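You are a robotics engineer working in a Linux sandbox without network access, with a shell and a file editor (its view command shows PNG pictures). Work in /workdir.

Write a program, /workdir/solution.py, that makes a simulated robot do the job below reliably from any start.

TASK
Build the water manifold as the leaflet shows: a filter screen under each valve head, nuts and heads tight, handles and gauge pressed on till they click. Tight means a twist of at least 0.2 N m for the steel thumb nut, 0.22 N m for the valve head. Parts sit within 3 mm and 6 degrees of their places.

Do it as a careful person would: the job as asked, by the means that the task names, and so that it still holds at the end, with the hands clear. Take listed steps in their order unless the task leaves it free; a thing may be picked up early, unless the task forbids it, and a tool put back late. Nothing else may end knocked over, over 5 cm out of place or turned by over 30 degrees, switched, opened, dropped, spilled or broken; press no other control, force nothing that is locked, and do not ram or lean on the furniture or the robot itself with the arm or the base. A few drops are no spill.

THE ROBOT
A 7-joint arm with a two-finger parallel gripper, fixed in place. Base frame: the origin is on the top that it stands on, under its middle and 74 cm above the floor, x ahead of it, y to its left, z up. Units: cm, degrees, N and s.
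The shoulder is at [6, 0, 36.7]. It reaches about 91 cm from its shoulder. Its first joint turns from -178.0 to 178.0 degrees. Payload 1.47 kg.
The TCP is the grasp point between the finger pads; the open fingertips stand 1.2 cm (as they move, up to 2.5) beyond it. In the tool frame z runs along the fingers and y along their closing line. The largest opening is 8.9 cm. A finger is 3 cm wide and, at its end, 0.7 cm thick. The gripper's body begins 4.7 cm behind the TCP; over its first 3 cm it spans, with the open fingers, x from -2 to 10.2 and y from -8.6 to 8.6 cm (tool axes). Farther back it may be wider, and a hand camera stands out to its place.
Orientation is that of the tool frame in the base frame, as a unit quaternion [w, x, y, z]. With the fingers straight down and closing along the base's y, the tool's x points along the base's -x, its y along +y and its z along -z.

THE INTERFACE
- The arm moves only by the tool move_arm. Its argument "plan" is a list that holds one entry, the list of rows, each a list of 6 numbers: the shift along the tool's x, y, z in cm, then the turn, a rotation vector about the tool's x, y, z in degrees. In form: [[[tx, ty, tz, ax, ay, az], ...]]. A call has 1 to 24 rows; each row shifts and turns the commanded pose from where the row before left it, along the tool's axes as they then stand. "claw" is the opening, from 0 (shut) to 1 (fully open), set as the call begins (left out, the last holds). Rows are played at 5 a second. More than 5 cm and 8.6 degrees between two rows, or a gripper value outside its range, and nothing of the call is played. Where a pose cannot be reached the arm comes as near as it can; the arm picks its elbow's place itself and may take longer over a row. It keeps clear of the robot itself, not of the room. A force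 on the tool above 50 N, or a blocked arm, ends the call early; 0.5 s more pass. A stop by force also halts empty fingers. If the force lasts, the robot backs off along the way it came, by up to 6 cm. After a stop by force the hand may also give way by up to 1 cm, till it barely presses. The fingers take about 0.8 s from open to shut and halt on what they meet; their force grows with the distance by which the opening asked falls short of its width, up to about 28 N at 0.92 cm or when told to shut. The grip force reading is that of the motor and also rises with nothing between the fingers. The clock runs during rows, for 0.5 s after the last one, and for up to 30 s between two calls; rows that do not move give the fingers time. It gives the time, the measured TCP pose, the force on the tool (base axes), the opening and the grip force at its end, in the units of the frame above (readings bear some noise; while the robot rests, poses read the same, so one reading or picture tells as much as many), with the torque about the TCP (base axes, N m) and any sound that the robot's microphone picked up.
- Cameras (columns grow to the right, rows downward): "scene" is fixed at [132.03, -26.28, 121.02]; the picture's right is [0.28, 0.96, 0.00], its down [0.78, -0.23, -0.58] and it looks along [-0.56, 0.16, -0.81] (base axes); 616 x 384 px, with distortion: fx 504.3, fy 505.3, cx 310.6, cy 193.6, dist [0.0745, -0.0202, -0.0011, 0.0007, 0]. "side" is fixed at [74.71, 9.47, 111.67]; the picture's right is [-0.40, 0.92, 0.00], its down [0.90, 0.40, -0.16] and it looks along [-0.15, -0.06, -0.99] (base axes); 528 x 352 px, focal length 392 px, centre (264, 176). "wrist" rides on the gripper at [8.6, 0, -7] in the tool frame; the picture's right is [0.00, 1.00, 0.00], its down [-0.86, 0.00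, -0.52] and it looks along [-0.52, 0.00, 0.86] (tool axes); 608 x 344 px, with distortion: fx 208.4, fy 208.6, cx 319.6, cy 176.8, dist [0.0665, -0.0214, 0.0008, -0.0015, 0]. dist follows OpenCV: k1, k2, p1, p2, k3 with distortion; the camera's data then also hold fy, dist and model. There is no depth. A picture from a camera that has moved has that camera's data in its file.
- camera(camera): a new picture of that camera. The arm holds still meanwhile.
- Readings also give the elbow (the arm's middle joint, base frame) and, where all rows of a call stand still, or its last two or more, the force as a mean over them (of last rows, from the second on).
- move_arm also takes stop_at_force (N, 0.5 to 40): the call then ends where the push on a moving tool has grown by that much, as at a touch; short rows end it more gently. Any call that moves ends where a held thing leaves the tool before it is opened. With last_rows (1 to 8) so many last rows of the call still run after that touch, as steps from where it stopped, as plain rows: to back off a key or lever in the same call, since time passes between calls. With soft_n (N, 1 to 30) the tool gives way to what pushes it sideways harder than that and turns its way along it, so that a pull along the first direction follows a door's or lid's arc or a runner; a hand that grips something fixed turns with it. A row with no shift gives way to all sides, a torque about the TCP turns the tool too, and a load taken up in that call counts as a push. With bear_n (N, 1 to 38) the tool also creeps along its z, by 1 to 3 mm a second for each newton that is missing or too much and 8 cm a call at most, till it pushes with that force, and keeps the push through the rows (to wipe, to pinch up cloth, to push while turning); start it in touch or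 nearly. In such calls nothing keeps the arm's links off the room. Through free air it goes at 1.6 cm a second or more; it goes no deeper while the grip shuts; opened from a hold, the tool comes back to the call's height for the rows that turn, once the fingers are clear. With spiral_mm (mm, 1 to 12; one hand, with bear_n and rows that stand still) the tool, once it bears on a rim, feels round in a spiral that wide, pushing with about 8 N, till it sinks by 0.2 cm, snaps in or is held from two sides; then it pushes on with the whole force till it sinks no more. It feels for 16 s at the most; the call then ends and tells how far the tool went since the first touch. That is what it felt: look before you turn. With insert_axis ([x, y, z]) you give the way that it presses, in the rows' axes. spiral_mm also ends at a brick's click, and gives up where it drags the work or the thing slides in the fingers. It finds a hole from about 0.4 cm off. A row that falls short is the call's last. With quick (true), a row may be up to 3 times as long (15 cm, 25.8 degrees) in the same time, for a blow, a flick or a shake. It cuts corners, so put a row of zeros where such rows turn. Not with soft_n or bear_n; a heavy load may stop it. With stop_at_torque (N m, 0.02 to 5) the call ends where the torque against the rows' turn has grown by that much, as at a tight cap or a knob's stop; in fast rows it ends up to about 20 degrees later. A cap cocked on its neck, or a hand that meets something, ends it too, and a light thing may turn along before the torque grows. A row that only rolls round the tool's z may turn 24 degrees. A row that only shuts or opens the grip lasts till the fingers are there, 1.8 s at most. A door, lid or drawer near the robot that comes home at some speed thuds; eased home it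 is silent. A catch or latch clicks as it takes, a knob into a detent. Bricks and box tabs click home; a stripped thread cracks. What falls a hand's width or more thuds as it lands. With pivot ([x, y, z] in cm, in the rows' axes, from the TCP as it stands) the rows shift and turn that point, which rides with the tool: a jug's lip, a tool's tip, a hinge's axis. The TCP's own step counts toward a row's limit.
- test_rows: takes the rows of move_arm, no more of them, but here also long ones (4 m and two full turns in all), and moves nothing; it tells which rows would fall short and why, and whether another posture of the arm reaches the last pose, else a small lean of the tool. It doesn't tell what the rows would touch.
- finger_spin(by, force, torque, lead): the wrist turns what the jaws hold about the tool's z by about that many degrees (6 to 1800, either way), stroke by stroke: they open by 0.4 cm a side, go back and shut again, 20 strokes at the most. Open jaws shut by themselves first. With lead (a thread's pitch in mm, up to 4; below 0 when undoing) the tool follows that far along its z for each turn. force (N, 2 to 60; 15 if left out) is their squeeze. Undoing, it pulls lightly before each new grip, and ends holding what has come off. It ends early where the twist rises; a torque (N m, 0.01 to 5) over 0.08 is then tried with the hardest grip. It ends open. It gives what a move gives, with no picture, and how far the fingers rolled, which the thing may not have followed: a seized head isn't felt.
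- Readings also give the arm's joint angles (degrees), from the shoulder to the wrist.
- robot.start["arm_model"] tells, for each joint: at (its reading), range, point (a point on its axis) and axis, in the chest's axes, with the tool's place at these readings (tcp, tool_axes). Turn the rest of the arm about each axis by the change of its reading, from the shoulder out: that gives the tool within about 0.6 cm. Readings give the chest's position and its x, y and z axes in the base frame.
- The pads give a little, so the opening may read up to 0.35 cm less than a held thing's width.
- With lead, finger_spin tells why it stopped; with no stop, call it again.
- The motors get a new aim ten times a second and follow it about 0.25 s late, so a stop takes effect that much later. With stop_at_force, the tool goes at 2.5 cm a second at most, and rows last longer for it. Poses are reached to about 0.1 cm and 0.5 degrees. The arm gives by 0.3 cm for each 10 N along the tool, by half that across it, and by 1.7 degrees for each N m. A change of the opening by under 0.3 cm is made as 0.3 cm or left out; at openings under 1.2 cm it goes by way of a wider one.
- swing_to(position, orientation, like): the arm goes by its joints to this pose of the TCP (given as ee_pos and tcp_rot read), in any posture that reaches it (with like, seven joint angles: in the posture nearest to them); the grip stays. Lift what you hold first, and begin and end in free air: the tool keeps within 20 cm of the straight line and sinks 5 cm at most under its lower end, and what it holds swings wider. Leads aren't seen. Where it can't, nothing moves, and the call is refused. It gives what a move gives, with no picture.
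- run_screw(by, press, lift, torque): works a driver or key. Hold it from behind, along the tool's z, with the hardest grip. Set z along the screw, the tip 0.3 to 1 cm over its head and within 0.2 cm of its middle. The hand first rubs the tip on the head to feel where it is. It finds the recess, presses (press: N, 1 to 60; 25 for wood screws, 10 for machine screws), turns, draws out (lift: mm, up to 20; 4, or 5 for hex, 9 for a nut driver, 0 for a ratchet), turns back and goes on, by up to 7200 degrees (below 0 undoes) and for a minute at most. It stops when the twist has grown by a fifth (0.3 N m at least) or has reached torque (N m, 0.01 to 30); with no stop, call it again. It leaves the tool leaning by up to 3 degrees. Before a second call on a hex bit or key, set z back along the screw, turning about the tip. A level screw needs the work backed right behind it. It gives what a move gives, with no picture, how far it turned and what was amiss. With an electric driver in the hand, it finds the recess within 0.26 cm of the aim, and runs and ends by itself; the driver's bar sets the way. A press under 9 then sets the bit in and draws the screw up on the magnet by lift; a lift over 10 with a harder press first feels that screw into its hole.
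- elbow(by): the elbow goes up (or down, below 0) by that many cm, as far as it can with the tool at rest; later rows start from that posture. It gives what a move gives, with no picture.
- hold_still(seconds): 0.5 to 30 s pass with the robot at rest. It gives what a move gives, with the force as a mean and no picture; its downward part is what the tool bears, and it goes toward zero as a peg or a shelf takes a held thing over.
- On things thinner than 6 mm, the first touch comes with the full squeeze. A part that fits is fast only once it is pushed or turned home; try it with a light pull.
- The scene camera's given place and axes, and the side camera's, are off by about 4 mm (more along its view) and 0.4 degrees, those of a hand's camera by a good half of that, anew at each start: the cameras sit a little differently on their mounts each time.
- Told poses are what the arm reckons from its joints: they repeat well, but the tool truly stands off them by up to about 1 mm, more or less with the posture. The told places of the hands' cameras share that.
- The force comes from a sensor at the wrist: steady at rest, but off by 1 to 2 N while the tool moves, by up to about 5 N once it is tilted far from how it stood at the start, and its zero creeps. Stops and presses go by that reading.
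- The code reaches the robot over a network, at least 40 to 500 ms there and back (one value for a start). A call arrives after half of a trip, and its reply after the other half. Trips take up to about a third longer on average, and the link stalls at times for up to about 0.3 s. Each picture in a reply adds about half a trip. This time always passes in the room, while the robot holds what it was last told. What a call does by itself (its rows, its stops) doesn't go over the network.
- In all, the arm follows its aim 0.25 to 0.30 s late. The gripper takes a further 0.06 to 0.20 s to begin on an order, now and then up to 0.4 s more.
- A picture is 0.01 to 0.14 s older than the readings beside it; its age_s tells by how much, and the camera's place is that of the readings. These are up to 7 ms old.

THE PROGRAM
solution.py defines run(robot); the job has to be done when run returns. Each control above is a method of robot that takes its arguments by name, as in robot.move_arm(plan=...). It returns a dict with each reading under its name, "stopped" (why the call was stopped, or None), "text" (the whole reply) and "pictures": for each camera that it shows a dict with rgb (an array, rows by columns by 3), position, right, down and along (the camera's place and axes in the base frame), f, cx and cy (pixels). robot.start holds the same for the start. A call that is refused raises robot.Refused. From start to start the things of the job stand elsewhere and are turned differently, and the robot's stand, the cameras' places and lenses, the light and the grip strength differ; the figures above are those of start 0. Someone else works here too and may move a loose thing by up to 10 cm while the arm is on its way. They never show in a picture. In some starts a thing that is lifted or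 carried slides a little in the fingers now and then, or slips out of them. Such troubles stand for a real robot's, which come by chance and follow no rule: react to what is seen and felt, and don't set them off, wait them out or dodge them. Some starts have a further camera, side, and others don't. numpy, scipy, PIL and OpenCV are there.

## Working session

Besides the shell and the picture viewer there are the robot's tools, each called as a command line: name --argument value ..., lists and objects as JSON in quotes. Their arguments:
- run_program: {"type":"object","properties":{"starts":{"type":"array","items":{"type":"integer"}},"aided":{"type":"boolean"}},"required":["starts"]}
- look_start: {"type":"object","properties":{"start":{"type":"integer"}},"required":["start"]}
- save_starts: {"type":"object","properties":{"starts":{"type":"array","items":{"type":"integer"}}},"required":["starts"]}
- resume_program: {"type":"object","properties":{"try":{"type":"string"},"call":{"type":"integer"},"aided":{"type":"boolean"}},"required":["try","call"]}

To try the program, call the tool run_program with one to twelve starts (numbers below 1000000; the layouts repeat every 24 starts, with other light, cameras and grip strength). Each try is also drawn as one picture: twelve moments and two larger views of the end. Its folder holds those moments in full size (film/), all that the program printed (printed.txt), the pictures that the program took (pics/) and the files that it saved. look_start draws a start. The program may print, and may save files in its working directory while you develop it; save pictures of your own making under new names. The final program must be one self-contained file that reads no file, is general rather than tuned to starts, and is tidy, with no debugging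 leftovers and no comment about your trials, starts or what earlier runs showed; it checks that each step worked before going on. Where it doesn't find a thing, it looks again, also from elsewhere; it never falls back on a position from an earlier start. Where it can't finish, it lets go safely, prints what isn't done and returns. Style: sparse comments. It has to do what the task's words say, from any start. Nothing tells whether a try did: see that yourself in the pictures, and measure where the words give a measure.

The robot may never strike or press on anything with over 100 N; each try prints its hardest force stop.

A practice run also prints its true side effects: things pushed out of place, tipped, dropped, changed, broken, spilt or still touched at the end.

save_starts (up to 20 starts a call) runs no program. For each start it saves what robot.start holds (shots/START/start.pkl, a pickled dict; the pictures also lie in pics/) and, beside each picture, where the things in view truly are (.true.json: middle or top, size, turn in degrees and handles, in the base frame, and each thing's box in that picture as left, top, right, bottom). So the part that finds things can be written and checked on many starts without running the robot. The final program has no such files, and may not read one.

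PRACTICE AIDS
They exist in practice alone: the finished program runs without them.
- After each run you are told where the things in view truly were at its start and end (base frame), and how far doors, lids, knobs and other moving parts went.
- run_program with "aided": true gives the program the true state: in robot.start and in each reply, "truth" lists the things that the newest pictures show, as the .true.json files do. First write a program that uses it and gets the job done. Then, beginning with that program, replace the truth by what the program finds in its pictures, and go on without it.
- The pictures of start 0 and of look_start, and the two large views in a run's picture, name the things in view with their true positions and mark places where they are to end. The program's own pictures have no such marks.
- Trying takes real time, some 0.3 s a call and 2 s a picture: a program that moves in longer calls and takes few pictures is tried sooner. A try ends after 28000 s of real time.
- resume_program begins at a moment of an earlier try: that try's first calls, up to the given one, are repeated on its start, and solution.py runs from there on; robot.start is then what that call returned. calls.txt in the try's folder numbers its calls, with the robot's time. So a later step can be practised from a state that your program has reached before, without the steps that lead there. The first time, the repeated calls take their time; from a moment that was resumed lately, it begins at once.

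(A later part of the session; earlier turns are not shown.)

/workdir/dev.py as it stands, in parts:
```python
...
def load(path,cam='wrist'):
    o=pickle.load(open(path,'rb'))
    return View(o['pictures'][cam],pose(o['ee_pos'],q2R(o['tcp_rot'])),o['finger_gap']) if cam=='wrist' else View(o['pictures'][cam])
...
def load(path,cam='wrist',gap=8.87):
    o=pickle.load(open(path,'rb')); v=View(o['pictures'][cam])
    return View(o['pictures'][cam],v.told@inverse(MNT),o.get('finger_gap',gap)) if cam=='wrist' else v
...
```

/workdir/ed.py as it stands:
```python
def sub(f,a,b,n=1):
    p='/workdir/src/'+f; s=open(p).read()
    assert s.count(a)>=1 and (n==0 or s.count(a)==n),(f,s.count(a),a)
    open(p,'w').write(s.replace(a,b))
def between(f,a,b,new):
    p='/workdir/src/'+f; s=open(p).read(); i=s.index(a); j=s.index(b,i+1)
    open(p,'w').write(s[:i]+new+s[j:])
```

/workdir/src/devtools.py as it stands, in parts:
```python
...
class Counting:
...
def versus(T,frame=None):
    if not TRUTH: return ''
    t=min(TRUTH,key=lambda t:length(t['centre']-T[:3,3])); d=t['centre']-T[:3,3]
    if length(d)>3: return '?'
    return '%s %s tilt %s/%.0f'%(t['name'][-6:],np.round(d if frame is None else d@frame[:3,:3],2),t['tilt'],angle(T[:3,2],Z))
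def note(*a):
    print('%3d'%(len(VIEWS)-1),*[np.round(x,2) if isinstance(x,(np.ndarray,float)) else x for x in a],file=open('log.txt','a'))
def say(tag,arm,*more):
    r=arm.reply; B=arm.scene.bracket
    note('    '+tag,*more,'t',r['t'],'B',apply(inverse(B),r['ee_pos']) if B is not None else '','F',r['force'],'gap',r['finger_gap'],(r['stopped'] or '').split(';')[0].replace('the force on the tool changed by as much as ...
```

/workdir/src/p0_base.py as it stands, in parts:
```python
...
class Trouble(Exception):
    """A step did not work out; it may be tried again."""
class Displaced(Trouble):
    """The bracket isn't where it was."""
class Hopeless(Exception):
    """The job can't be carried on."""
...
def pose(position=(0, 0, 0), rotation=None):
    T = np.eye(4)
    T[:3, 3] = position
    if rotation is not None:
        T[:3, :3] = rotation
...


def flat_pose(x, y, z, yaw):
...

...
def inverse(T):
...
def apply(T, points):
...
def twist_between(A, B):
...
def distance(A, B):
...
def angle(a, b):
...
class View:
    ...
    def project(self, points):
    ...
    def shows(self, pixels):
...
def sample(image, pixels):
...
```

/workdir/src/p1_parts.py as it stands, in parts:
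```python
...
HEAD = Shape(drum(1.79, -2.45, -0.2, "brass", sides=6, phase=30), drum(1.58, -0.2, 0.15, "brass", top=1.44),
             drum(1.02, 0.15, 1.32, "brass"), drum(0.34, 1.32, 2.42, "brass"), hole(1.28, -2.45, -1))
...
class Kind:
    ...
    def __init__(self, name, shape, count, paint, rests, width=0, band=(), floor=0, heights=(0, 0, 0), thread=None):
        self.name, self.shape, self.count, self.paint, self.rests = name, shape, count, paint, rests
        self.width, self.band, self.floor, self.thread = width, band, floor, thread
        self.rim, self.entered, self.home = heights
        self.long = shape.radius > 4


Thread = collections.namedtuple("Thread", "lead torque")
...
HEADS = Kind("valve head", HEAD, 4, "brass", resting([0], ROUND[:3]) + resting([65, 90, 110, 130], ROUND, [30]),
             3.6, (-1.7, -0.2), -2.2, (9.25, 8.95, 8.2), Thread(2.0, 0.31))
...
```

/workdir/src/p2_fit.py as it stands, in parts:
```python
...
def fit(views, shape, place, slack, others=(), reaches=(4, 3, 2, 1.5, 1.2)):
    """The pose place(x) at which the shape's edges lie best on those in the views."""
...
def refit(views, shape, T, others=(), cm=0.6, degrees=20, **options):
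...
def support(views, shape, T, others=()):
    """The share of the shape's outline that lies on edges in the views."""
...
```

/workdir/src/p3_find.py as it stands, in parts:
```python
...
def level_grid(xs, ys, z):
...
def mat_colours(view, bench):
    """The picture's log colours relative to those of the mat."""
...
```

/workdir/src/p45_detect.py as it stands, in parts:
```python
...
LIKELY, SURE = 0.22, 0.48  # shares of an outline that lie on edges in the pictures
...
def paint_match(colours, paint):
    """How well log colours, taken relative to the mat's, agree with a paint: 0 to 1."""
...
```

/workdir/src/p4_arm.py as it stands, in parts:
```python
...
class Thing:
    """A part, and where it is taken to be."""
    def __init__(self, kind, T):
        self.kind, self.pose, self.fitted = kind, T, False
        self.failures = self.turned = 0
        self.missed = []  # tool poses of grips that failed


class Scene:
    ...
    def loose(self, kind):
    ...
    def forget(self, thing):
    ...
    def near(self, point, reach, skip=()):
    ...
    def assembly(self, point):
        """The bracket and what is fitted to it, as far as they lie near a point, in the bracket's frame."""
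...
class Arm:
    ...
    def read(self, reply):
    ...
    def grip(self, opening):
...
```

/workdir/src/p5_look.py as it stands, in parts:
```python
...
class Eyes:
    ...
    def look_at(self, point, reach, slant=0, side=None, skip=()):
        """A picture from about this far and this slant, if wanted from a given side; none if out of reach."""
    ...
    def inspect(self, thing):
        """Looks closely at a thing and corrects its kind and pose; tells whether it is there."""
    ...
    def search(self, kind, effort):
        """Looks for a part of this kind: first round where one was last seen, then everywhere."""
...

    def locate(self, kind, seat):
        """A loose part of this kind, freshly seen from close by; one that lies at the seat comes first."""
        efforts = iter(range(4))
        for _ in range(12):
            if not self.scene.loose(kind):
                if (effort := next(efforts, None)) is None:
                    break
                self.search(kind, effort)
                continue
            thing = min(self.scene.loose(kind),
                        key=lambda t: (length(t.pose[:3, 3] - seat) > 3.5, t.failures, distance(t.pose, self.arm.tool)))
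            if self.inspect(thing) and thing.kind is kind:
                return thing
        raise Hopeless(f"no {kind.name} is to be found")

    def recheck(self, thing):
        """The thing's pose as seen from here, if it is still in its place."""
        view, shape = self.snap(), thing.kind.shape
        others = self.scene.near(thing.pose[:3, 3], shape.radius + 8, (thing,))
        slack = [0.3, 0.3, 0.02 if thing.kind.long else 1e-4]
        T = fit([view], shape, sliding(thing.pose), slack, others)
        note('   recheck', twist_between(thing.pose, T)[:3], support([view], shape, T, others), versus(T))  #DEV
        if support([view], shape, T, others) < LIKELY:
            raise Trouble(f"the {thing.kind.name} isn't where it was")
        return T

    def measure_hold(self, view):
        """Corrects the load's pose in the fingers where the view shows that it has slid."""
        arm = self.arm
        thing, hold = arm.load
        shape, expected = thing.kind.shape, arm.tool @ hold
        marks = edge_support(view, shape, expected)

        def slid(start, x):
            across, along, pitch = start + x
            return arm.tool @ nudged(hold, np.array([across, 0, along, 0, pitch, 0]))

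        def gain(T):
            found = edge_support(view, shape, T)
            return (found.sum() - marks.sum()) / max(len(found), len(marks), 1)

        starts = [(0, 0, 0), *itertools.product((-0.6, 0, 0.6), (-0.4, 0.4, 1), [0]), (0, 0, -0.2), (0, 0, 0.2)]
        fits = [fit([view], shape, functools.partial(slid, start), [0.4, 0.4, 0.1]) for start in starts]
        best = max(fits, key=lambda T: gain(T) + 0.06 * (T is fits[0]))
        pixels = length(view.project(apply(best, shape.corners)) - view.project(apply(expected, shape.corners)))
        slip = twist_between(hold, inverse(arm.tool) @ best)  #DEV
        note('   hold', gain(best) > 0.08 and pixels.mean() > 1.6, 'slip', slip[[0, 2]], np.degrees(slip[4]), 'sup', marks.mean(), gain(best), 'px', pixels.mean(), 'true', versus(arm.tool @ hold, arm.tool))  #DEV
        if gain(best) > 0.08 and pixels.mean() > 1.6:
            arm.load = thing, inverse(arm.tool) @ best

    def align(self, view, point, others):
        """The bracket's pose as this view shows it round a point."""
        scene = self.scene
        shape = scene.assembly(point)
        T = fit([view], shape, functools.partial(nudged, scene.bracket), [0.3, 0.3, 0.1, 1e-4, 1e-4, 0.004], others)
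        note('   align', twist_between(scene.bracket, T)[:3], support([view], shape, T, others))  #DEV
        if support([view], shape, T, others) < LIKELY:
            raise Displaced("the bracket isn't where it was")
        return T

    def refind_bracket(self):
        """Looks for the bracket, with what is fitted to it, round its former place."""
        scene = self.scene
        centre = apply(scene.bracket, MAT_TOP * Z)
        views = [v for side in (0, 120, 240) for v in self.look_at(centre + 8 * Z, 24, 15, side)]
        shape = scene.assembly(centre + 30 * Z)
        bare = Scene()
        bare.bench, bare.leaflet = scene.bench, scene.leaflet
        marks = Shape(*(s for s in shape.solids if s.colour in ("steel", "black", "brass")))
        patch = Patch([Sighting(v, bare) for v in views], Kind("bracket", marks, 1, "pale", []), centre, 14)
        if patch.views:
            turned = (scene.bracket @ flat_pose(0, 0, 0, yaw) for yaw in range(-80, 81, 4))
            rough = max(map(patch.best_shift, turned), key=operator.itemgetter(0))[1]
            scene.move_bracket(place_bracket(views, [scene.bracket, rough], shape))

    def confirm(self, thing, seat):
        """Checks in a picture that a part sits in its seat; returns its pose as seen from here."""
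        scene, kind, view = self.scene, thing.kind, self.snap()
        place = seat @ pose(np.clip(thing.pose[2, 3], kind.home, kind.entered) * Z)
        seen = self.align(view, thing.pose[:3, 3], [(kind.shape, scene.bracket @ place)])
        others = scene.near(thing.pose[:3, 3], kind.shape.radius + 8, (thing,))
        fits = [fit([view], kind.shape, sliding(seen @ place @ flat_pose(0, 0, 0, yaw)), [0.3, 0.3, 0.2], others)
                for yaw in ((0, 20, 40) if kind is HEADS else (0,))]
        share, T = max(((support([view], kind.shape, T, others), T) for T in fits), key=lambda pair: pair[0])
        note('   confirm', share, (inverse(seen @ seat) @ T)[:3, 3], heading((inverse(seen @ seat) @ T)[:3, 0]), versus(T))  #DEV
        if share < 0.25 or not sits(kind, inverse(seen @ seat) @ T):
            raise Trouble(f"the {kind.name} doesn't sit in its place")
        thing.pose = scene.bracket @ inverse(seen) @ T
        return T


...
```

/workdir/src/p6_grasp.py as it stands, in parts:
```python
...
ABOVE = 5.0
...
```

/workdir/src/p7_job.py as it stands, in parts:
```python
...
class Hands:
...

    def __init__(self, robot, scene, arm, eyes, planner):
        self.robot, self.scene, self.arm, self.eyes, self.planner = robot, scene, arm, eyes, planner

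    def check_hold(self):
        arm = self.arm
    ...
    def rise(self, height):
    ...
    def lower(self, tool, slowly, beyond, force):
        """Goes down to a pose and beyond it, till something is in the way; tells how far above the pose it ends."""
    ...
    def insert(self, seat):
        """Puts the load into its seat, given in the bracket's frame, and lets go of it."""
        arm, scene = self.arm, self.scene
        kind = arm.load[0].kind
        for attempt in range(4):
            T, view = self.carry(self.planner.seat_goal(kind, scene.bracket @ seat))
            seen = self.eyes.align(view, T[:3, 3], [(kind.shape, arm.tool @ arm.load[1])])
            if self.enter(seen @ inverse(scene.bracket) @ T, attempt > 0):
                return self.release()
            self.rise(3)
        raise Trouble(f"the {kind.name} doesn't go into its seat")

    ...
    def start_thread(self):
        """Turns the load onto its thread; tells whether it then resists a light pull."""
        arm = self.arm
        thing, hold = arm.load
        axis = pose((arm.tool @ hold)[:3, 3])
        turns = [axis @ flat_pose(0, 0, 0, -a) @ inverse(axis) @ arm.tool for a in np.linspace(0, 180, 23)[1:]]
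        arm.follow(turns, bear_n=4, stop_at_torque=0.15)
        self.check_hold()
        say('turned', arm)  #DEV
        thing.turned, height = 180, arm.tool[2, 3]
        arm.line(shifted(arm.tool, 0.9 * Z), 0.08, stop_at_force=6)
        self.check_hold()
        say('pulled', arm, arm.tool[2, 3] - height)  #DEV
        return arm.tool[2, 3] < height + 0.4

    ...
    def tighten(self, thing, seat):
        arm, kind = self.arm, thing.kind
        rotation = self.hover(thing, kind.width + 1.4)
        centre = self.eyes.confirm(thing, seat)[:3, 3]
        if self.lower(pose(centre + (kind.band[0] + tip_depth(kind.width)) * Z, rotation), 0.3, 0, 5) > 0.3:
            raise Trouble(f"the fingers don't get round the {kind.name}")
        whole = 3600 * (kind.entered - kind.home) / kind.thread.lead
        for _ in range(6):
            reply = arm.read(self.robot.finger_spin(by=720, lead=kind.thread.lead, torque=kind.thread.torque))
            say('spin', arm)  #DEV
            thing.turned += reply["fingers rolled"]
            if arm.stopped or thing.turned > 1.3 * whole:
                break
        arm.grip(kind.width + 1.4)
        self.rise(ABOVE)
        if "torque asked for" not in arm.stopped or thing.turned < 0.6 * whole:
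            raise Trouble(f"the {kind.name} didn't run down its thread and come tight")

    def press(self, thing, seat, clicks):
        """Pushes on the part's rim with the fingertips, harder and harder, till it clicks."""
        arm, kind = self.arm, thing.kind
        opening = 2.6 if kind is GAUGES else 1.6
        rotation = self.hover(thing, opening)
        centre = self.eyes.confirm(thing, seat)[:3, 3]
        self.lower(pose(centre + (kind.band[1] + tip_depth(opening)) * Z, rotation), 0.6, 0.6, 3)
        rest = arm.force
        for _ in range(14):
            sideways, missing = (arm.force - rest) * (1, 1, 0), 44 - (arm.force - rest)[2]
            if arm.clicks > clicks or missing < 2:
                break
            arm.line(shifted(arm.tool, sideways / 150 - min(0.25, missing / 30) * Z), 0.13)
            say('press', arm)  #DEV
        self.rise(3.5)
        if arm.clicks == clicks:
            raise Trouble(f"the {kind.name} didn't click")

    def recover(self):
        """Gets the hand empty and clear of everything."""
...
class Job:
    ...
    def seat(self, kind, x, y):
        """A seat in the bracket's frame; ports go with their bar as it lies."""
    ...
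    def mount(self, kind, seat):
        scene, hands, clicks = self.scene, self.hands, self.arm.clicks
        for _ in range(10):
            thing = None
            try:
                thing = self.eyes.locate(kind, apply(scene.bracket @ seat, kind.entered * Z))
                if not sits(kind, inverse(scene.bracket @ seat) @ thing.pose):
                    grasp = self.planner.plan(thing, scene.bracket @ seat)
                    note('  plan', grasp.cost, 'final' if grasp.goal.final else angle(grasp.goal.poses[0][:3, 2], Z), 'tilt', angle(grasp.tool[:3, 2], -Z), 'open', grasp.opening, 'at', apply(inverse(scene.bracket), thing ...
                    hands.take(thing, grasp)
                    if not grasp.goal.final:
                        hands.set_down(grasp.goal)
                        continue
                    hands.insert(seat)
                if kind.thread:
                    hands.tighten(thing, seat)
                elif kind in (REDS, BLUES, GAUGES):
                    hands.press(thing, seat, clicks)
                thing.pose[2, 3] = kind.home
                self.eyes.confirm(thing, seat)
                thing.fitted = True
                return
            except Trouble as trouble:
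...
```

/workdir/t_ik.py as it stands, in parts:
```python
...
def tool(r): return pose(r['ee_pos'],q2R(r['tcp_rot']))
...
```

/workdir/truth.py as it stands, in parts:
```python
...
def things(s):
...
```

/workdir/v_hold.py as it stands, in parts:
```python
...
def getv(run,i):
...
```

```bash
cd /workdir && cat > tmp/e.py <<'E'
from ed import *
f='p5_look.py'
between(f,'    def locate(self','    def recheck','''    def locate(self, kind):
        """A loose part of this kind, freshly seen from close by."""
        efforts = iter(range(4))
        for _ in range(12):
            if not self.scene.loose(kind):
                if (effort := next(efforts, None)) is None:
                    break
                self.search(kind, effort)
                continue
            thing = min(self.scene.loose(kind), key=lambda t: (t.failures, distance(t.pose, self.arm.tool)))
            if self.inspect(thing) and thing.kind is kind:
                return thing
        raise Hopeless(f"no {kind.name} is to be found")

    def examine(self, kind, seat):
        """The part that has come to lie in or on a seat, as seen from three sides; None if the seat is empty."""
        scene, shape = self.scene, kind.shape
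        place = scene.bracket @ seat @ pose(kind.entered * Z)
        former = [t for t in scene.loose(kind) if distance(t.pose, place) < 2.5]
        views = [v for side in (0, 120, 240) for v in self.look_at(place[:3, 3], 17 + 6 * kind.long, 30, side, former)]
        if not views:
            raise Trouble(f"the seat of the {kind.name} can't be looked at")
        seen = self.align(views, place[:3, 3], [(shape, place)])
        for thing in former:
            scene.forget(thing)
        others = scene.near(place[:3, 3], shape.radius + 8)
        starts = [seen @ seat @ flat_pose(0, 0, z, yaw) for z in np.linspace(kind.home, kind.rim, 3) for yaw in kind.yaws]
        fits = [(refit(views, shape, T, others, cm=0.2, degrees=20), 1) for T in starts]
        fits += [(fit(views, shape, functools.partial(nudged, T), [0.1, 0.1, 0.1, 1e-3, 1e-3, 0.2], others), 1.15)
                 for T in starts]
        T = max(fits, key=lambda f: f[1] * support(views, shape, f[0], others))[0]
        note('   examine', kind.name, len(views), support(views, shape, T, others), (inverse(seen @ seat) @ T)[:3, 3], angle(T[:3, 2], Z), versus(T))  #DEV
        if support(views, shape, T, others) < 0.3:
            return None
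        scene.things.append(Thing(kind, scene.bracket @ inverse(seen) @ T))
        return scene.things[-1]

''')
between(f,'    def align(self','    def refind','''    def align(self, views, point, others):
        """The bracket's pose as these views show it round a point."""
        scene = self.scene
        shape = scene.assembly(point)
        T = fit(views, shape, functools.partial(nudged, scene.bracket), [0.3, 0.3, 0.1, 1e-4, 1e-4, 0.004], others)
        note('   align', twist_between(scene.bracket, T)[:3], support(views, shape, T, others))  #DEV
        if support(views, shape, T, others) < LIKELY:
            raise Displaced("the bracket isn't where it was")
        return T

''')
sub(f,'self.align(view, thing','self.align([view], thing')
sub(f,'for yaw in ((0, 20, 40) if kind is HEADS else (0,))]','for yaw in kind.yaws]')
sub('p1_parts.py','''        self.long = shape.radius > 4
''','''        self.long = shape.radius > 4
        self.yaws = (0, 20, 40) if shape is HEAD else (0,)
''')
f='p7_job.py'
sub(f,'self.eyes.align(view, T','self.eyes.align([view], T')
sub(f,'''robot, scene, arm, eyes, planner

''','''robot, scene, arm, eyes, planner
        self.turned = 0  # degrees by which the part in work has been screwed on

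''')
sub(f,'thing.turned, height = 180, arm.tool[2, 3]','self.turned, height = 180, arm.tool[2, 3]')
sub(f,'''        thing, hold = arm.load
        axis = pose((arm.tool @ hold)[:3, 3])''','''        axis = pose((arm.tool @ arm.load[1])[:3, 3])''')
between(f,'        whole = 3600','    def press','''        whole = 3600 * (kind.entered - kind.home) / kind.thread.lead
        hold = inverse(arm.tool) @ seen
        for _ in range(6):
            reply = arm.read(self.robot.finger_spin(by=720, lead=kind.thread.lead, torque=kind.thread.torque))
            say('spin', arm)  #DEV
            self.turned += reply["fingers rolled"]
            if arm.stopped or self.turned > 1.3 * whole:
                break
        tight = "torque asked for" in arm.stopped
        if tight and self.turned > 0.6 * whole:
            arm.grip(kind.width + 1.4)
            return self.rise(ABOVE)
        if tight or not arm.stopped:
            self.unscrew(thing, hold)
        if not arm.load:
            arm.grip(kind.width + 1.4)
        raise Trouble(f"the {kind.name} didn't run down its thread and come tight")

    def unscrew(self, thing, hold):
        """Turns the part between the fingers back till it comes off."""
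        arm, kind = self.arm, thing.kind
        for _ in range(5):
            reply = arm.read(self.robot.finger_spin(by=-720, lead=-kind.thread.lead))
            say('unspin', arm, reply['stopped'])  #DEV
            self.turned = max(0, self.turned - abs(reply["fingers rolled"]))
            if arm.opening < kind.width + 0.2:
                arm.load, self.turned = (thing, hold), 0
            if arm.load or arm.stopped:
                break

''')
sub(f,'''        centre = self.eyes.confirm(thing, seat)[:3, 3]
        if self.lower(pose(centre + (kind.band[0]''','''        seen = self.eyes.confirm(thing, seat)
        if self.lower(pose(seen[:3, 3] + (kind.band[0]''')
sub(f,'''        scene, hands, clicks = self.scene, self.hands, self.arm.clicks
''','''        scene, hands, clicks = self.scene, self.hands, self.arm.clicks
        hands.turned, brought = 0, False
        probe(self, kind, seat)  #DEV
''')
sub(f,'thing = self.eyes.locate(kind, apply(scene.bracket @ seat, kind.entered * Z))','thing = brought and self.eyes.examine(kind, seat) or self.eyes.locate(kind)')
sub(f,'''                    hands.insert(seat)
''','''                    brought = True
                    hands.insert(seat)
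                    fault(self, kind, seat)  #DEV
''')
sub('p4_arm.py','self.failures = self.turned = 0','self.failures = 0')
open('/workdir/src/devtools.py','a').write('''def probe(job,kind,seat): pass
def fault(job,kind,seat): pass
''')
E
PYTHONPATH=. python tmp/e.py
cat > f1.py <<'E'
HIT=set()
def probe(job,kind,seat):
    note('PROBE'); keep=dict(job.scene.last_seen)
    t=job.eyes.examine(kind,seat)
    if t: job.scene.things.remove(t); note('FALSEPOS')
def fault(job,kind,seat):
    k=(kind.name,tuple(seat[:2,3].round()))
    if k not in HIT:
        HIT.add(k); raise Trouble('injected')
_sp=Counting.__getattr__
def _ga(s,name):
    c=_sp(s,name)
    if name!='finger_spin': return c
    def spin(**k):
        r=c(**k)
        if k['by']>0 and ('spin',k['lead']) not in HIT:
            HIT.add(('spin',k['lead'])); r=dict(r); r['stopped']='injected torque asked for'; r['fingers rolled']=300
        return r
    return spin
Counting.__getattr__=_ga
E
./mk.sh f1.py
```

```text
(no output)
```

run_program --starts '[12,16,18]' --aided true

```text
start 12: the program ran to its end; ended at 2454 s after 887 calls; force stops 0; side effects: none; picture: runs/023_start12/film.png
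truly, at the start (base frame, cm): manifold bracket middle [49.3, 3.9, 4.5], turned 129.0 degrees; hot water bar middle [60.0, -25.1, 3.4], turned 129.0 degrees; cold water bar middle [66.2, -20.1, 3.4], turned 129.0 degrees; clamp bar middle [78.4, -22.3, 1.9], turned 25.0 degrees; clamp bar middle [78.9, -16.0, 1.9], turned -141.0 degrees; filter screen middle [32.5, 3.0, 2.5], turned -46.0 degrees; filter screen middle [44.7, 36.9, 2.5], turned -87.0 degrees; filter screen middle [54.9, 29.9, 0.7], turned -49.0 degrees; filter screen middle [29.1, 37.8, 2.5], turned 30.0 degrees; steel thumb nut middle [76.1, -3.8, 2.1], turned -138.0 degrees; steel thumb nut middle [69.4, -3.7, 2.1], turned -57.0 degrees; valve head middle [40.1, 31.4, 2.8], turned -101.0 degrees; valve head middle [45.1, 24.3, 2.8], turned 3.0 degrees; valve head middle [40.1, 18.3, 2.8], turned -139.0 degrees; valve head middle [39.8, 41.8, 2.8], turned 55.0 degrees; red valve handle middle [34.2, 15.6, 2.1], turned 111.0 degrees
truly, at the end (base frame, cm): manifold bracket middle [49.3, 3.8, 4.5], turned 129.0 degrees; hot water bar middle [46.0, 1.0, 4.6], turned 129.0 degrees; cold water bar middle [52.8, 6.6, 4.6], turned 129.0 degrees; clamp bar middle [55.4, -4.6, 6.1], turned -51.0 degrees; clamp bar middle [42.4, 11.5, 6.1], turned 129.0 degrees; filter screen middle [42.0, 5.0, 6.7], turned -35.0 degrees; filter screen middle [48.9, 10.5, 6.7], turned -60.0 degrees; filter screen middle [49.0, -3.5, 6.7], turned -38.0 degrees; filter screen middle [55.8, 1.9, 6.7], turned 50.0 degrees; steel thumb nut middle [42.4, 11.4, 7.7], turned -30.0 degrees; steel thumb nut middle [55.4, -4.5, 7.7], turned 53.0 degrees; valve head middle [42.0, 4.9, 8.2], turned -79.0 degrees; valve head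 middle [49.0, -3.6, 8.2], turned -95.0 degrees; valve head middle [55.8, 1.9, 8.2], turned -142.0 degrees; valve head middle [48.9, 10.5, 8.2], turned -78.0 degrees; red valve handle middle [42.0, 4.9, 10.5], turned 98.0 degrees
Trying again: the hot bar isn't where it was
Trying again: injected
Fitted: hot bar
Trying again: injected
Fitted: cold bar
Trying again: injected
Fitted: clamp bar
Trying again: injected
Fitted: clamp bar
Trying again: injected
Trying again: the thumb nut didn't run down its thread and come tight
Fitted: thumb nut
Trying again: injected
Fitted: thumb nut
Trying again: injected
Fitted: filter screen
Trying again: injected
Fitted: filter screen
Trying again: injected
Fitted: filter screen
Trying again: injected
Fitted: filter screen
Trying again: injected
Trying again: the valve head didn't run down its thread and come tight
Fitted: valve head
Trying again: injected
Fitted: valve head
Trying again: injected
Fitted: valve head
Trying again: injected
Fitted: valve head
Trying again: injected
Fitted: red handle
Trying again: injected
Fitted: red handle
Trying again: injected
Fitted: blue handle
Trying again: injected
Fitted: blue handle
Trying again: injected
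Fitted: gauge
The manifold is built.

start 16: the program ran to its end; ended at 2442 s after 907 calls; force stops 0; side effects: none; picture: runs/023_start16/film.png
truly, at the start (base frame, cm): manifold bracket middle [50.4, 2.0, 4.5], turned 136.0 degrees; hot water bar middle [64.5, -25.4, 3.4], turned 136.0 degrees; cold water bar middle [70.0, -19.7, 3.4], turned 136.0 degrees; clamp bar middle [78.6, -17.6, 1.9], turned -134.0 degrees; clamp bar middle [83.4, -13.2, 1.9], turned 44.0 degrees; filter screen middle [61.3, 15.5, 2.5], turned 79.0 degrees; filter screen middle [32.0, 28.9, 2.5], turned -154.0 degrees; filter screen middle [37.3, 25.7, 2.5], turned -3.0 degrees; filter screen middle [27.2, 41.4, 1.3], turned -69.0 degrees; steel thumb nut middle [75.1, -3.8, 2.1], turned 90.0 degrees; steel thumb nut middle [59.7, 10.9, 2.1], turned 146.0 degrees; valve head middle [30.4, 3.8, 2.8], turned -161.0 degrees; valve head middle [41.5, 27.9, 2.8], turned -88.0 degrees; valve head middle [33.5, 45.2, 1.7], turned 152.0 degrees; valve head middle [17.3, 26.3, 2.8], turned -106.0 degrees; red valve handle middle [34.4, 11.2, 2.1], turned -134.0 degrees
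truly, at the end (base frame, cm): manifold bracket middle [50.3, 1.9, 4.5], turned 136.0 degrees; hot water bar middle [47.3, -1.2, 4.6], turned 136.0 degrees; cold water bar middle [53.5, 5.1, 4.6], turned 136.0 degrees; clamp bar middle [42.6, 8.7, 6.1], turned 136.0 degrees; clamp bar middle [57.4, -5.6, 6.1], turned -44.0 degrees; steel thumb nut middle [42.6, 8.7, 7.7], turned -172.0 degrees; steel thumb nut middle [57.4, -5.6, 7.7], turned 115.0 degrees; valve head middle [57.1, 0.9, 8.2], turned 33.0 degrees; valve head middle [42.9, 2.2, 8.2], turned -147.0 degrees; valve head middle [50.9, -5.4, 8.2], turned 35.0 degrees; valve head middle [49.2, 8.5, 8.2], turned 47.0 degrees; red valve handle middle [42.9, 2.2, 10.5], turned -164.0 degrees; red valve handle middle [50.9, -5.4, 10.5], turned 91.0 degrees; blue valve handle middle [49.2, 8.5, 10.5], turned -179.0 degrees; blue valve handle middle [57.1, 0.9, 10.5], turned 31.0 degrees; pressure gauge middle [53.1, 4.7, 7.5], turned 81.0 degrees
Trying again: injected
Fitted: hot bar
Trying again: injected
Fitted: cold bar
Trying again: injected
Fitted: clamp bar
Trying again: injected
Fitted: clamp bar
Trying again: injected
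Trying again: the thumb nut didn't run down its thread and come tight
Fitted: thumb nut
Trying again: injected
Fitted: thumb nut
Trying again: injected
Fitted: filter screen
Trying again: injected
Fitted: filter screen
Trying again: injected
Fitted: filter screen
Trying again: injected
Fitted: filter screen
Trying again: injected
Trying again: the valve head didn't run down its thread and come tight
Fitted: valve head
Trying again: the valve head slipped out of the fingers
Trying again: injected
Fitted: valve head
Trying again: injected
Fitted: valve head
Trying again: injected
Fitted: valve head
Trying again: injected
Fitted: red handle
Trying again: injected
Fitted: red handle
Trying again: injected
Fitted: blue handle
Trying again: injected
Fitted: blue handle
Trying again: injected
Fitted: gauge
The manifold is built.

start 18: the program ran to its end; ended at 2877 s after 912 calls; force stops 0; side effects: none; picture: runs/023_start18/film.png
truly, at the start (base frame, cm): manifold bracket middle [34.7, -29.6, 4.5], turned 94.0 degrees; hot water bar middle [26.7, -59.4, 3.4], turned 94.0 degrees; cold water bar middle [34.7, -58.9, 3.4], turned 94.0 degrees; clamp bar middle [40.0, -60.2, 1.9], turned -5.0 degrees; clamp bar middle [51.1, -59.7, 1.9], turned -18.0 degrees; filter screen middle [50.1, 3.1, 2.5], turned 109.0 degrees; filter screen middle [51.6, -30.4, 2.5], turned 21.0 degrees; filter screen middle [43.5, 1.0, 2.5], turned 129.0 degrees; filter screen middle [30.8, 15.5, 1.3], turned -31.0 degrees; steel thumb nut middle [48.9, -48.2, 2.1], turned 60.0 degrees; steel thumb nut middle [49.5, -38.2, 2.1], turned 120.0 degrees; valve head middle [39.3, -9.0, 2.8], turned -87.0 degrees; valve head middle [30.6, -13.0, 2.8], turned 174.0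 degrees; valve head middle [21.4, -23.6, 2.8], turned 17.0 degrees; valve head middle [34.0, 11.0, 2.8], turned 83.0 degrees; red valve handle middle [22.1, -7.6, 2.1], turned -57.0 degrees
truly, at the end (base frame, cm): manifold bracket middle [34.6, -29.7, 4.5], turned 94.0 degrees; hot water bar middle [30.2, -30.0, 4.6], turned 94.0 degrees; cold water bar middle [39.0, -29.5, 4.6], turned 94.0 degrees; clamp bar middle [33.4, -19.5, 6.1], turned 94.0 degrees; clamp bar middle [34.8, -40.0, 6.1], turned -86.0 degrees; filter screen middle [30.0, -35.5, 6.7], turned -165.0 degrees; filter screen middle [29.4, -24.6, 6.7], turned -50.0 degrees; filter screen middle [38.2, -24.0, 6.7], turned 60.0 degrees; filter screen middle [38.8, -35.0, 6.7], turned 141.0 degrees; steel thumb nut middle [33.4, -19.4, 7.7], turned -37.0 degrees; steel thumb nut middle [34.8, -40.0, 7.7], turned 171.0 degrees; valve head middle [29.3, -24.5, 8.2], turned -129.0 degrees; valve head middle [30.0, -35.5, 8.2], turned -8.0 degrees; valve head middle [38.8, -35.0, 8.2], turned -72.0 degrees; valve head middle [38.1, -24.0, 8.2], turned 7.0 degrees; red valve handle middle [29.3, -24.5, 10.5], turned -70.0 degrees
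Trying again: injected
Fitted: hot bar
Trying again: injected
Fitted: cold bar
Trying again: injected
Fitted: clamp bar
Trying again: injected
Fitted: clamp bar
Trying again: injected
Trying again: the thumb nut didn't run down its thread and come tight
Fitted: thumb nut
Trying again: injected
Fitted: thumb nut
Trying again: injected
Fitted: filter screen
Trying again: injected
Fitted: filter screen
Trying again: injected
Fitted: filter screen
Trying again: injected
Fitted: filter screen
Trying again: injected
Trying again: the valve head didn't run down its thread and come tight
Fitted: valve head
Trying again: injected
Fitted: valve head
Trying again: injected
Fitted: valve head
Trying again: injected
Fitted: valve head
Trying again: injected
Fitted: red handle
Trying again: injected
Fitted: red handle
Trying again: injected
Fitted: blue handle
Trying again: injected
Fitted: blue handle
Trying again: injected
Fitted: gauge
The manifold is built.
```

```bash
cd /workdir; python - <<'E'
import re,glob,collections
R=collections.defaultdict(lambda:([],[]))
for f in sorted(glob.glob('runs/023*/log.txt')):
    neg=False
    for l in open(f):
        if 'PROBE' in l: neg=True
        m=re.match(r'\s*(\d+)\s+examine (\D+) (\d) ([\d.]+) (\[.*?\]) ([\d.]+)',l)
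        if m:
            R[m[2]][0 if neg else 1].append(m[4] if neg else (m[4],re.sub(r'\s+',' ',m[5]),m[6])); neg=False
for k,(n,p) in R.items():
    print(k,'EMPTY',*n); print('    FULL',*[' '.join(x) for x in p],sep=' | ')
E
grep -h -E "unspin|FALSEPOS|travel fails|refused|blocked" runs/023*/log.txt | sed 's/  */ /g' | cut -c1-260
```

```text
hot bar EMPTY 0.13 0.11 0.13
    FULL | 0.62 [-0.05 -0.05 4.08] 0.0 | 0.62 [0.06 0. 4.06] 0.01 | 0.47 [-0.02 0.01 4.02] 0.01
cold bar EMPTY 0.11 0.1 0.09
    FULL | 0.6 [-0.07 -0.01 4.07] 0.01 | 0.6 [-0.08 -0.04 4.09] 0.02 | 0.43 [-0.09 -0.03 4.16] 0.0
clamp bar EMPTY 0.2 0.18 0.23 0.22 0.18 0.23
    FULL | 0.67 [-0.02 -0. 6.07] 0.0 | 0.72 [0.03 0.06 6.07] 0.0 | 0.69 [-0.05 0.01 6.11] 0.0 | 0.7 [0.01 0.05 6.14] 0.0 | 0.55 [-0.02 -0.02 6.01] 0.0 | 0.51 [-0.06 0.1 6.04] 0.0
thumb nut EMPTY 0.14 0.13 0.12 0.12 0.1 0.08
    FULL | 0.52 [ 0. -0.02 8.35] 0.0 | 0.11 [0.05 0.08 8.6 ] 0.0 | 0.59 [-0.04 0.01 8.24] 0.0 | 0.57 [-0. -0.02 8.34] 0.0 | 0.13 [-0. 0.23 8.35] 7.57 | 0.61 [-0.02 0.01 8.35] 0.0 | 0.43 [-0.01 0.04 8.41] 0.0 | 0.08 [0.1 0.05 8.64] 7.89 | 0.47 [-0.03 -0. 8.38] 0.0
filter screen EMPTY 0.42 0.39 0.39 0.44 0.43 0.31 0.37 0.42 0.39 0.44 0.51 0.51
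    FULL | 0.69 [ 0.09 -0.02 6.72] 0.0 | 0.62 [ 0.03 -0.05 6.7 ] 0.0 | 0.7 [ 0.04 -0.03 6.71] 0.0 | 0.62 [ 0.01 -0.01 6.75] 0.0 | 0.66 [0.01 0.02 6.72] 0.0 | 0.63 [ 0.01 -0.01 6.73] 0.0 | 0.67 [ 0.03 -0.04 6.71] 0.0 | 0.64 [-0.01 0.01 6.71] 0.0 | 0.47 [-0.04 -0.05 6.68] 0.0 | 0.48 [-0.06 -0.01 6.72] 0.0 | 0.45 [ 0.05 -0.04 6.68] 0.0 | 0.45 [ 0.02 -0.03 6.68] 0.0
valve head EMPTY 0.15 0.15 0.15 0.15 0.15 0.13 0.14 0.14 0.12 0.13 0.13 0.13
    FULL | 0.5 [0.09 0. 8.68] 0.0 | 0.18 [-0.15 0.1 8.19] 0.0 | 0.14 [ 0.03 -0.01 8.74] 0.0 | 0.14 [ 0.02 -0.01 8.76] 0.0 | 0.52 [ 0.04 -0.02 8.71] 0.0 | 0.48 [ 0.05 -0.02 8.71] 0.0 | 0.51 [ 0.02 -0.04 8.63] 0.0 | 0.49 [ 0.05 -0.03 8.59] 0.0 | 0.14 [ 0.04 -0.05 8.73] 0.0 | 0.15 [ 0.02 -0.1 8.16] 0.0 | 0.52 [ 0. -0. 8.7] 0.0 | 0.49 [ 0.04 -0.01 8.72] 0.0 | 0.5 [0.03 0. 8.6 ] 0.0 | 0.38 [ 0.01 -0.04 8.67] 0.0 | 0.13 [-0.1 -0.08 8.31] 0.0 | 0.12 [ 0.03 -0.12 8.7 ] 0.0 | 0.13 [ 0.01 -0.12 8.68] 0.0 | 0.38 [-0.01 -0.02 8.54] 0.0 | 0.39 [0.02 0.01 8.67] 0.0 | 0.38 [ 0. -0.02 8.69] 0.0
red handle EMPTY 0.11 0.11 0.12 0.11 0.11 0.11
    FULL | 0.52 [ 0.07 0.03 10.61] 0.0 | 0.56 [ 0.01 -0.03 10.58] 0.0 | 0.54 [ 0.05 -0.03 10.56] 0.0 | 0.55 [-0. 0.01 10.61] 0.0 | 0.42 [ 0.02 -0.02 10.56] 0.0 | 0.46 [ 0. -0.02 10.58] 0.0
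blue handle EMPTY 0.14 0.16 0.12 0.12 0.12 0.12
    FULL | 0.51 [ 0.03 -0.06 10.62] 0.0 | 0.53 [-0.01 -0.05 10.62] 0.0 | 0.52 [ 0.03 0. 10.65] 0.0 | 0.54 [ 0.02 0.03 10.68] 0.0 | 0.42 [ 0.04 0.01 10.67] 0.0 | 0.41 [-0. 0.03 10.6 ] 0.0
gauge EMPTY 0.13 0.14 0.08
    FULL | 0.65 [ 0.04 -0.03 7.66] 0.0 | 0.64 [ 0.02 -0.06 7.67] 0.0 | 0.5 [ 0.01 -0.02 7.71] 0.0
 75 unspin None t 495.6 B [10.26 -0. 10.3 ] F [0.3, -0.6, 0.3] gap 3.55 fingers rolled: -720.0
 75 unspin it has come off its thread and is still held t 517.4 B [10.28 0.07 10.89] F [0.0, -0.5, -0.3] gap 2.33 it has come off its thread and is still held fingers rolled: -320.0
102 FALSEPOS
114 FALSEPOS
126 FALSEPOS
138 FALSEPOS
164 unspin None t 1370.4 B [5.38 4.45 9.32] F [0.1, 0.6, 0.4] gap 4.75 fingers rolled: -720.0
164 unspin it has come off its thread and is still held t 1389.9 B [5.44 4.53 9.87] F [0.3, 0.6, -0.7] gap 3.12 it has come off its thread and is still held fingers rolled: -270.0
 72 unspin None t 467.0 B [10.35 -0.08 10.5 ] F [0.1, 0.5, 0.2] gap 3.55 fingers rolled: -720.0
 72 unspin it has come off its thread and is still held t 488.5 B [10.33 -0.09 11.09] F [0.2, 0.7, -0.3] gap 2.32 it has come off its thread and is still held fingers rolled: -340.0
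 99 FALSEPOS
111 FALSEPOS
123 FALSEPOS
135 FALSEPOS
163 unspin None t 1332.3 B [5.69 4.46 9.42] F [0.7, 0.9, -0.1] gap 4.77 fingers rolled: -720.0
163 unspin it has come off its thread and is still held t 1351.2 B [ 5.59 4.45 10.08] F [0.6, 0.7, -1.3] gap 3.12 it has come off its thread and is still held fingers rolled: -270.0
 72 unspin None t 553.2 B [10.29 -0. 10.29] F [-0.3, -0.4, 0.2] gap 3.75 fingers rolled: -720.0
 72 unspin it has come off its thread and is still held t 574.6 B [10.26 -0.03 10.88] F [-0.4, -0.2, -0.2] gap 2.32 it has come off its thread and is still held fingers rolled: -290.0
 99 FALSEPOS
111 FALSEPOS
125 FALSEPOS
137 FALSEPOS
165 unspin None t 1560.1 B [5.44 4.49 9.5 ] F [0.4, -0.4, -0.2] gap 4.76 fingers rolled: -720.0
165 unspin it has come off its thread and is still held t 1579.1 B [ 5.41 4.38 10.13] F [0.2, -0.3, -1.3] gap 3.13 it has come off its thread and is still held fingers rolled: -260.0
```

```bash
cd /workdir && cat > t14.py <<'E'
from v_hold import *
import re
np.set_printoptions(precision=2,suppress=True,linewidth=200)
ims=[]
for f in sorted(glob.glob('runs/02[3]*/log.txt')+glob.glob('runs/01[78]*/log.txt')):
    run=f.split('/')[1]; neg=False; out=[]
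    for l in open(f):
        m=re.search(r'== step (\d+) (\D+) \((.*?), (.*?)\)',l)
        if m: step,x,y=int(m[1]),float(m[3]),float(m[4]); continue
        if 'PROBE' in l: neg=True
        w=l.split()
        if w[1] in('examine','confirm','carried') and 6<=step<10:
            i=int(w[0]); idx={'examine':[i-2,i-1,i],'confirm':[i],'carried':[]}[w[1]]
            vals=[]
            for j in idx:
                v=getv(run,j); B=v.d['bracket']
                def white(x,y):
                    top=apply(B,(x,y,8.0))+level_grid(*[np.linspace(-.3,.3,3)]*2,0)
                    c=sample(mat_colours(v,v.d['bench']),v.project(top))
                    return paint_match(c,'white').mean() if v.shows(v.project(top)).all() else np.nan
                vals.append(white(x,y))
                if w[1]=='confirm' and step in(6,8): out.append(('N',white(-x,y)))
            if vals: out.append(('N' if neg else 'P',np.mean(vals)))
        if w[1]=='examine': neg=False
    print(run,'P',np.array([v for k,v in out if k=='P']),'N',np.array([v for k,v in out if k=='N']))
E
python t14.py
```

```text
017_start0 P [1.   1.   1.   0.95] N [nan nan]
017_start10 P [1. 1. 1. 1.] N [0.02 0.  ]
017_start3 P [1. 1. 1. 1.] N [0.   0.11]
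017_start6 P [1.   1.   0.97 1.  ] N [ 0. nan]
018_start1 P [] N []
018_start11 P [1. 1. 1. 1.] N [0. 0.]
018_start14 P [1. 1. 1. 1.] N [0. 0.]
018_start15 P [1. 1. 1. 1.] N [nan  0.]
018_start21 P [1. 1. 1. 1.] N [0. 0.]
018_start22 P [1. 1. 1. 1.] N [nan  0.]
018_start23 P [1. 1. 1. 1.] N [0.   0.16]
018_start4 P [1. 1. 1. 1.] N [0.   0.26]
018_start5 P [] N []
018_start7 P [1. 1. 1. 1.] N [ 0. nan]
018_start8 P [1. 1. 1. 1.] N [0. 0.]
018_start9 P [1. 1. 1. 1.] N [0.   0.01]
023_start12 P [1. 1. 1. 1. 1. 1. 1. 1.] N [0.   0.   0.04 0.   0.   0.01]
023_start16 P [1. 1. 1. 1. 1. 1. 1. 1.] N [0.05 0.   0.1  0.   0.   0.03]
023_start18 P [0.95 0.82 0.99 0.98 1.   1.   1.   1.  ] N [0.   0.   0.05 0.   0.   0.03]
```

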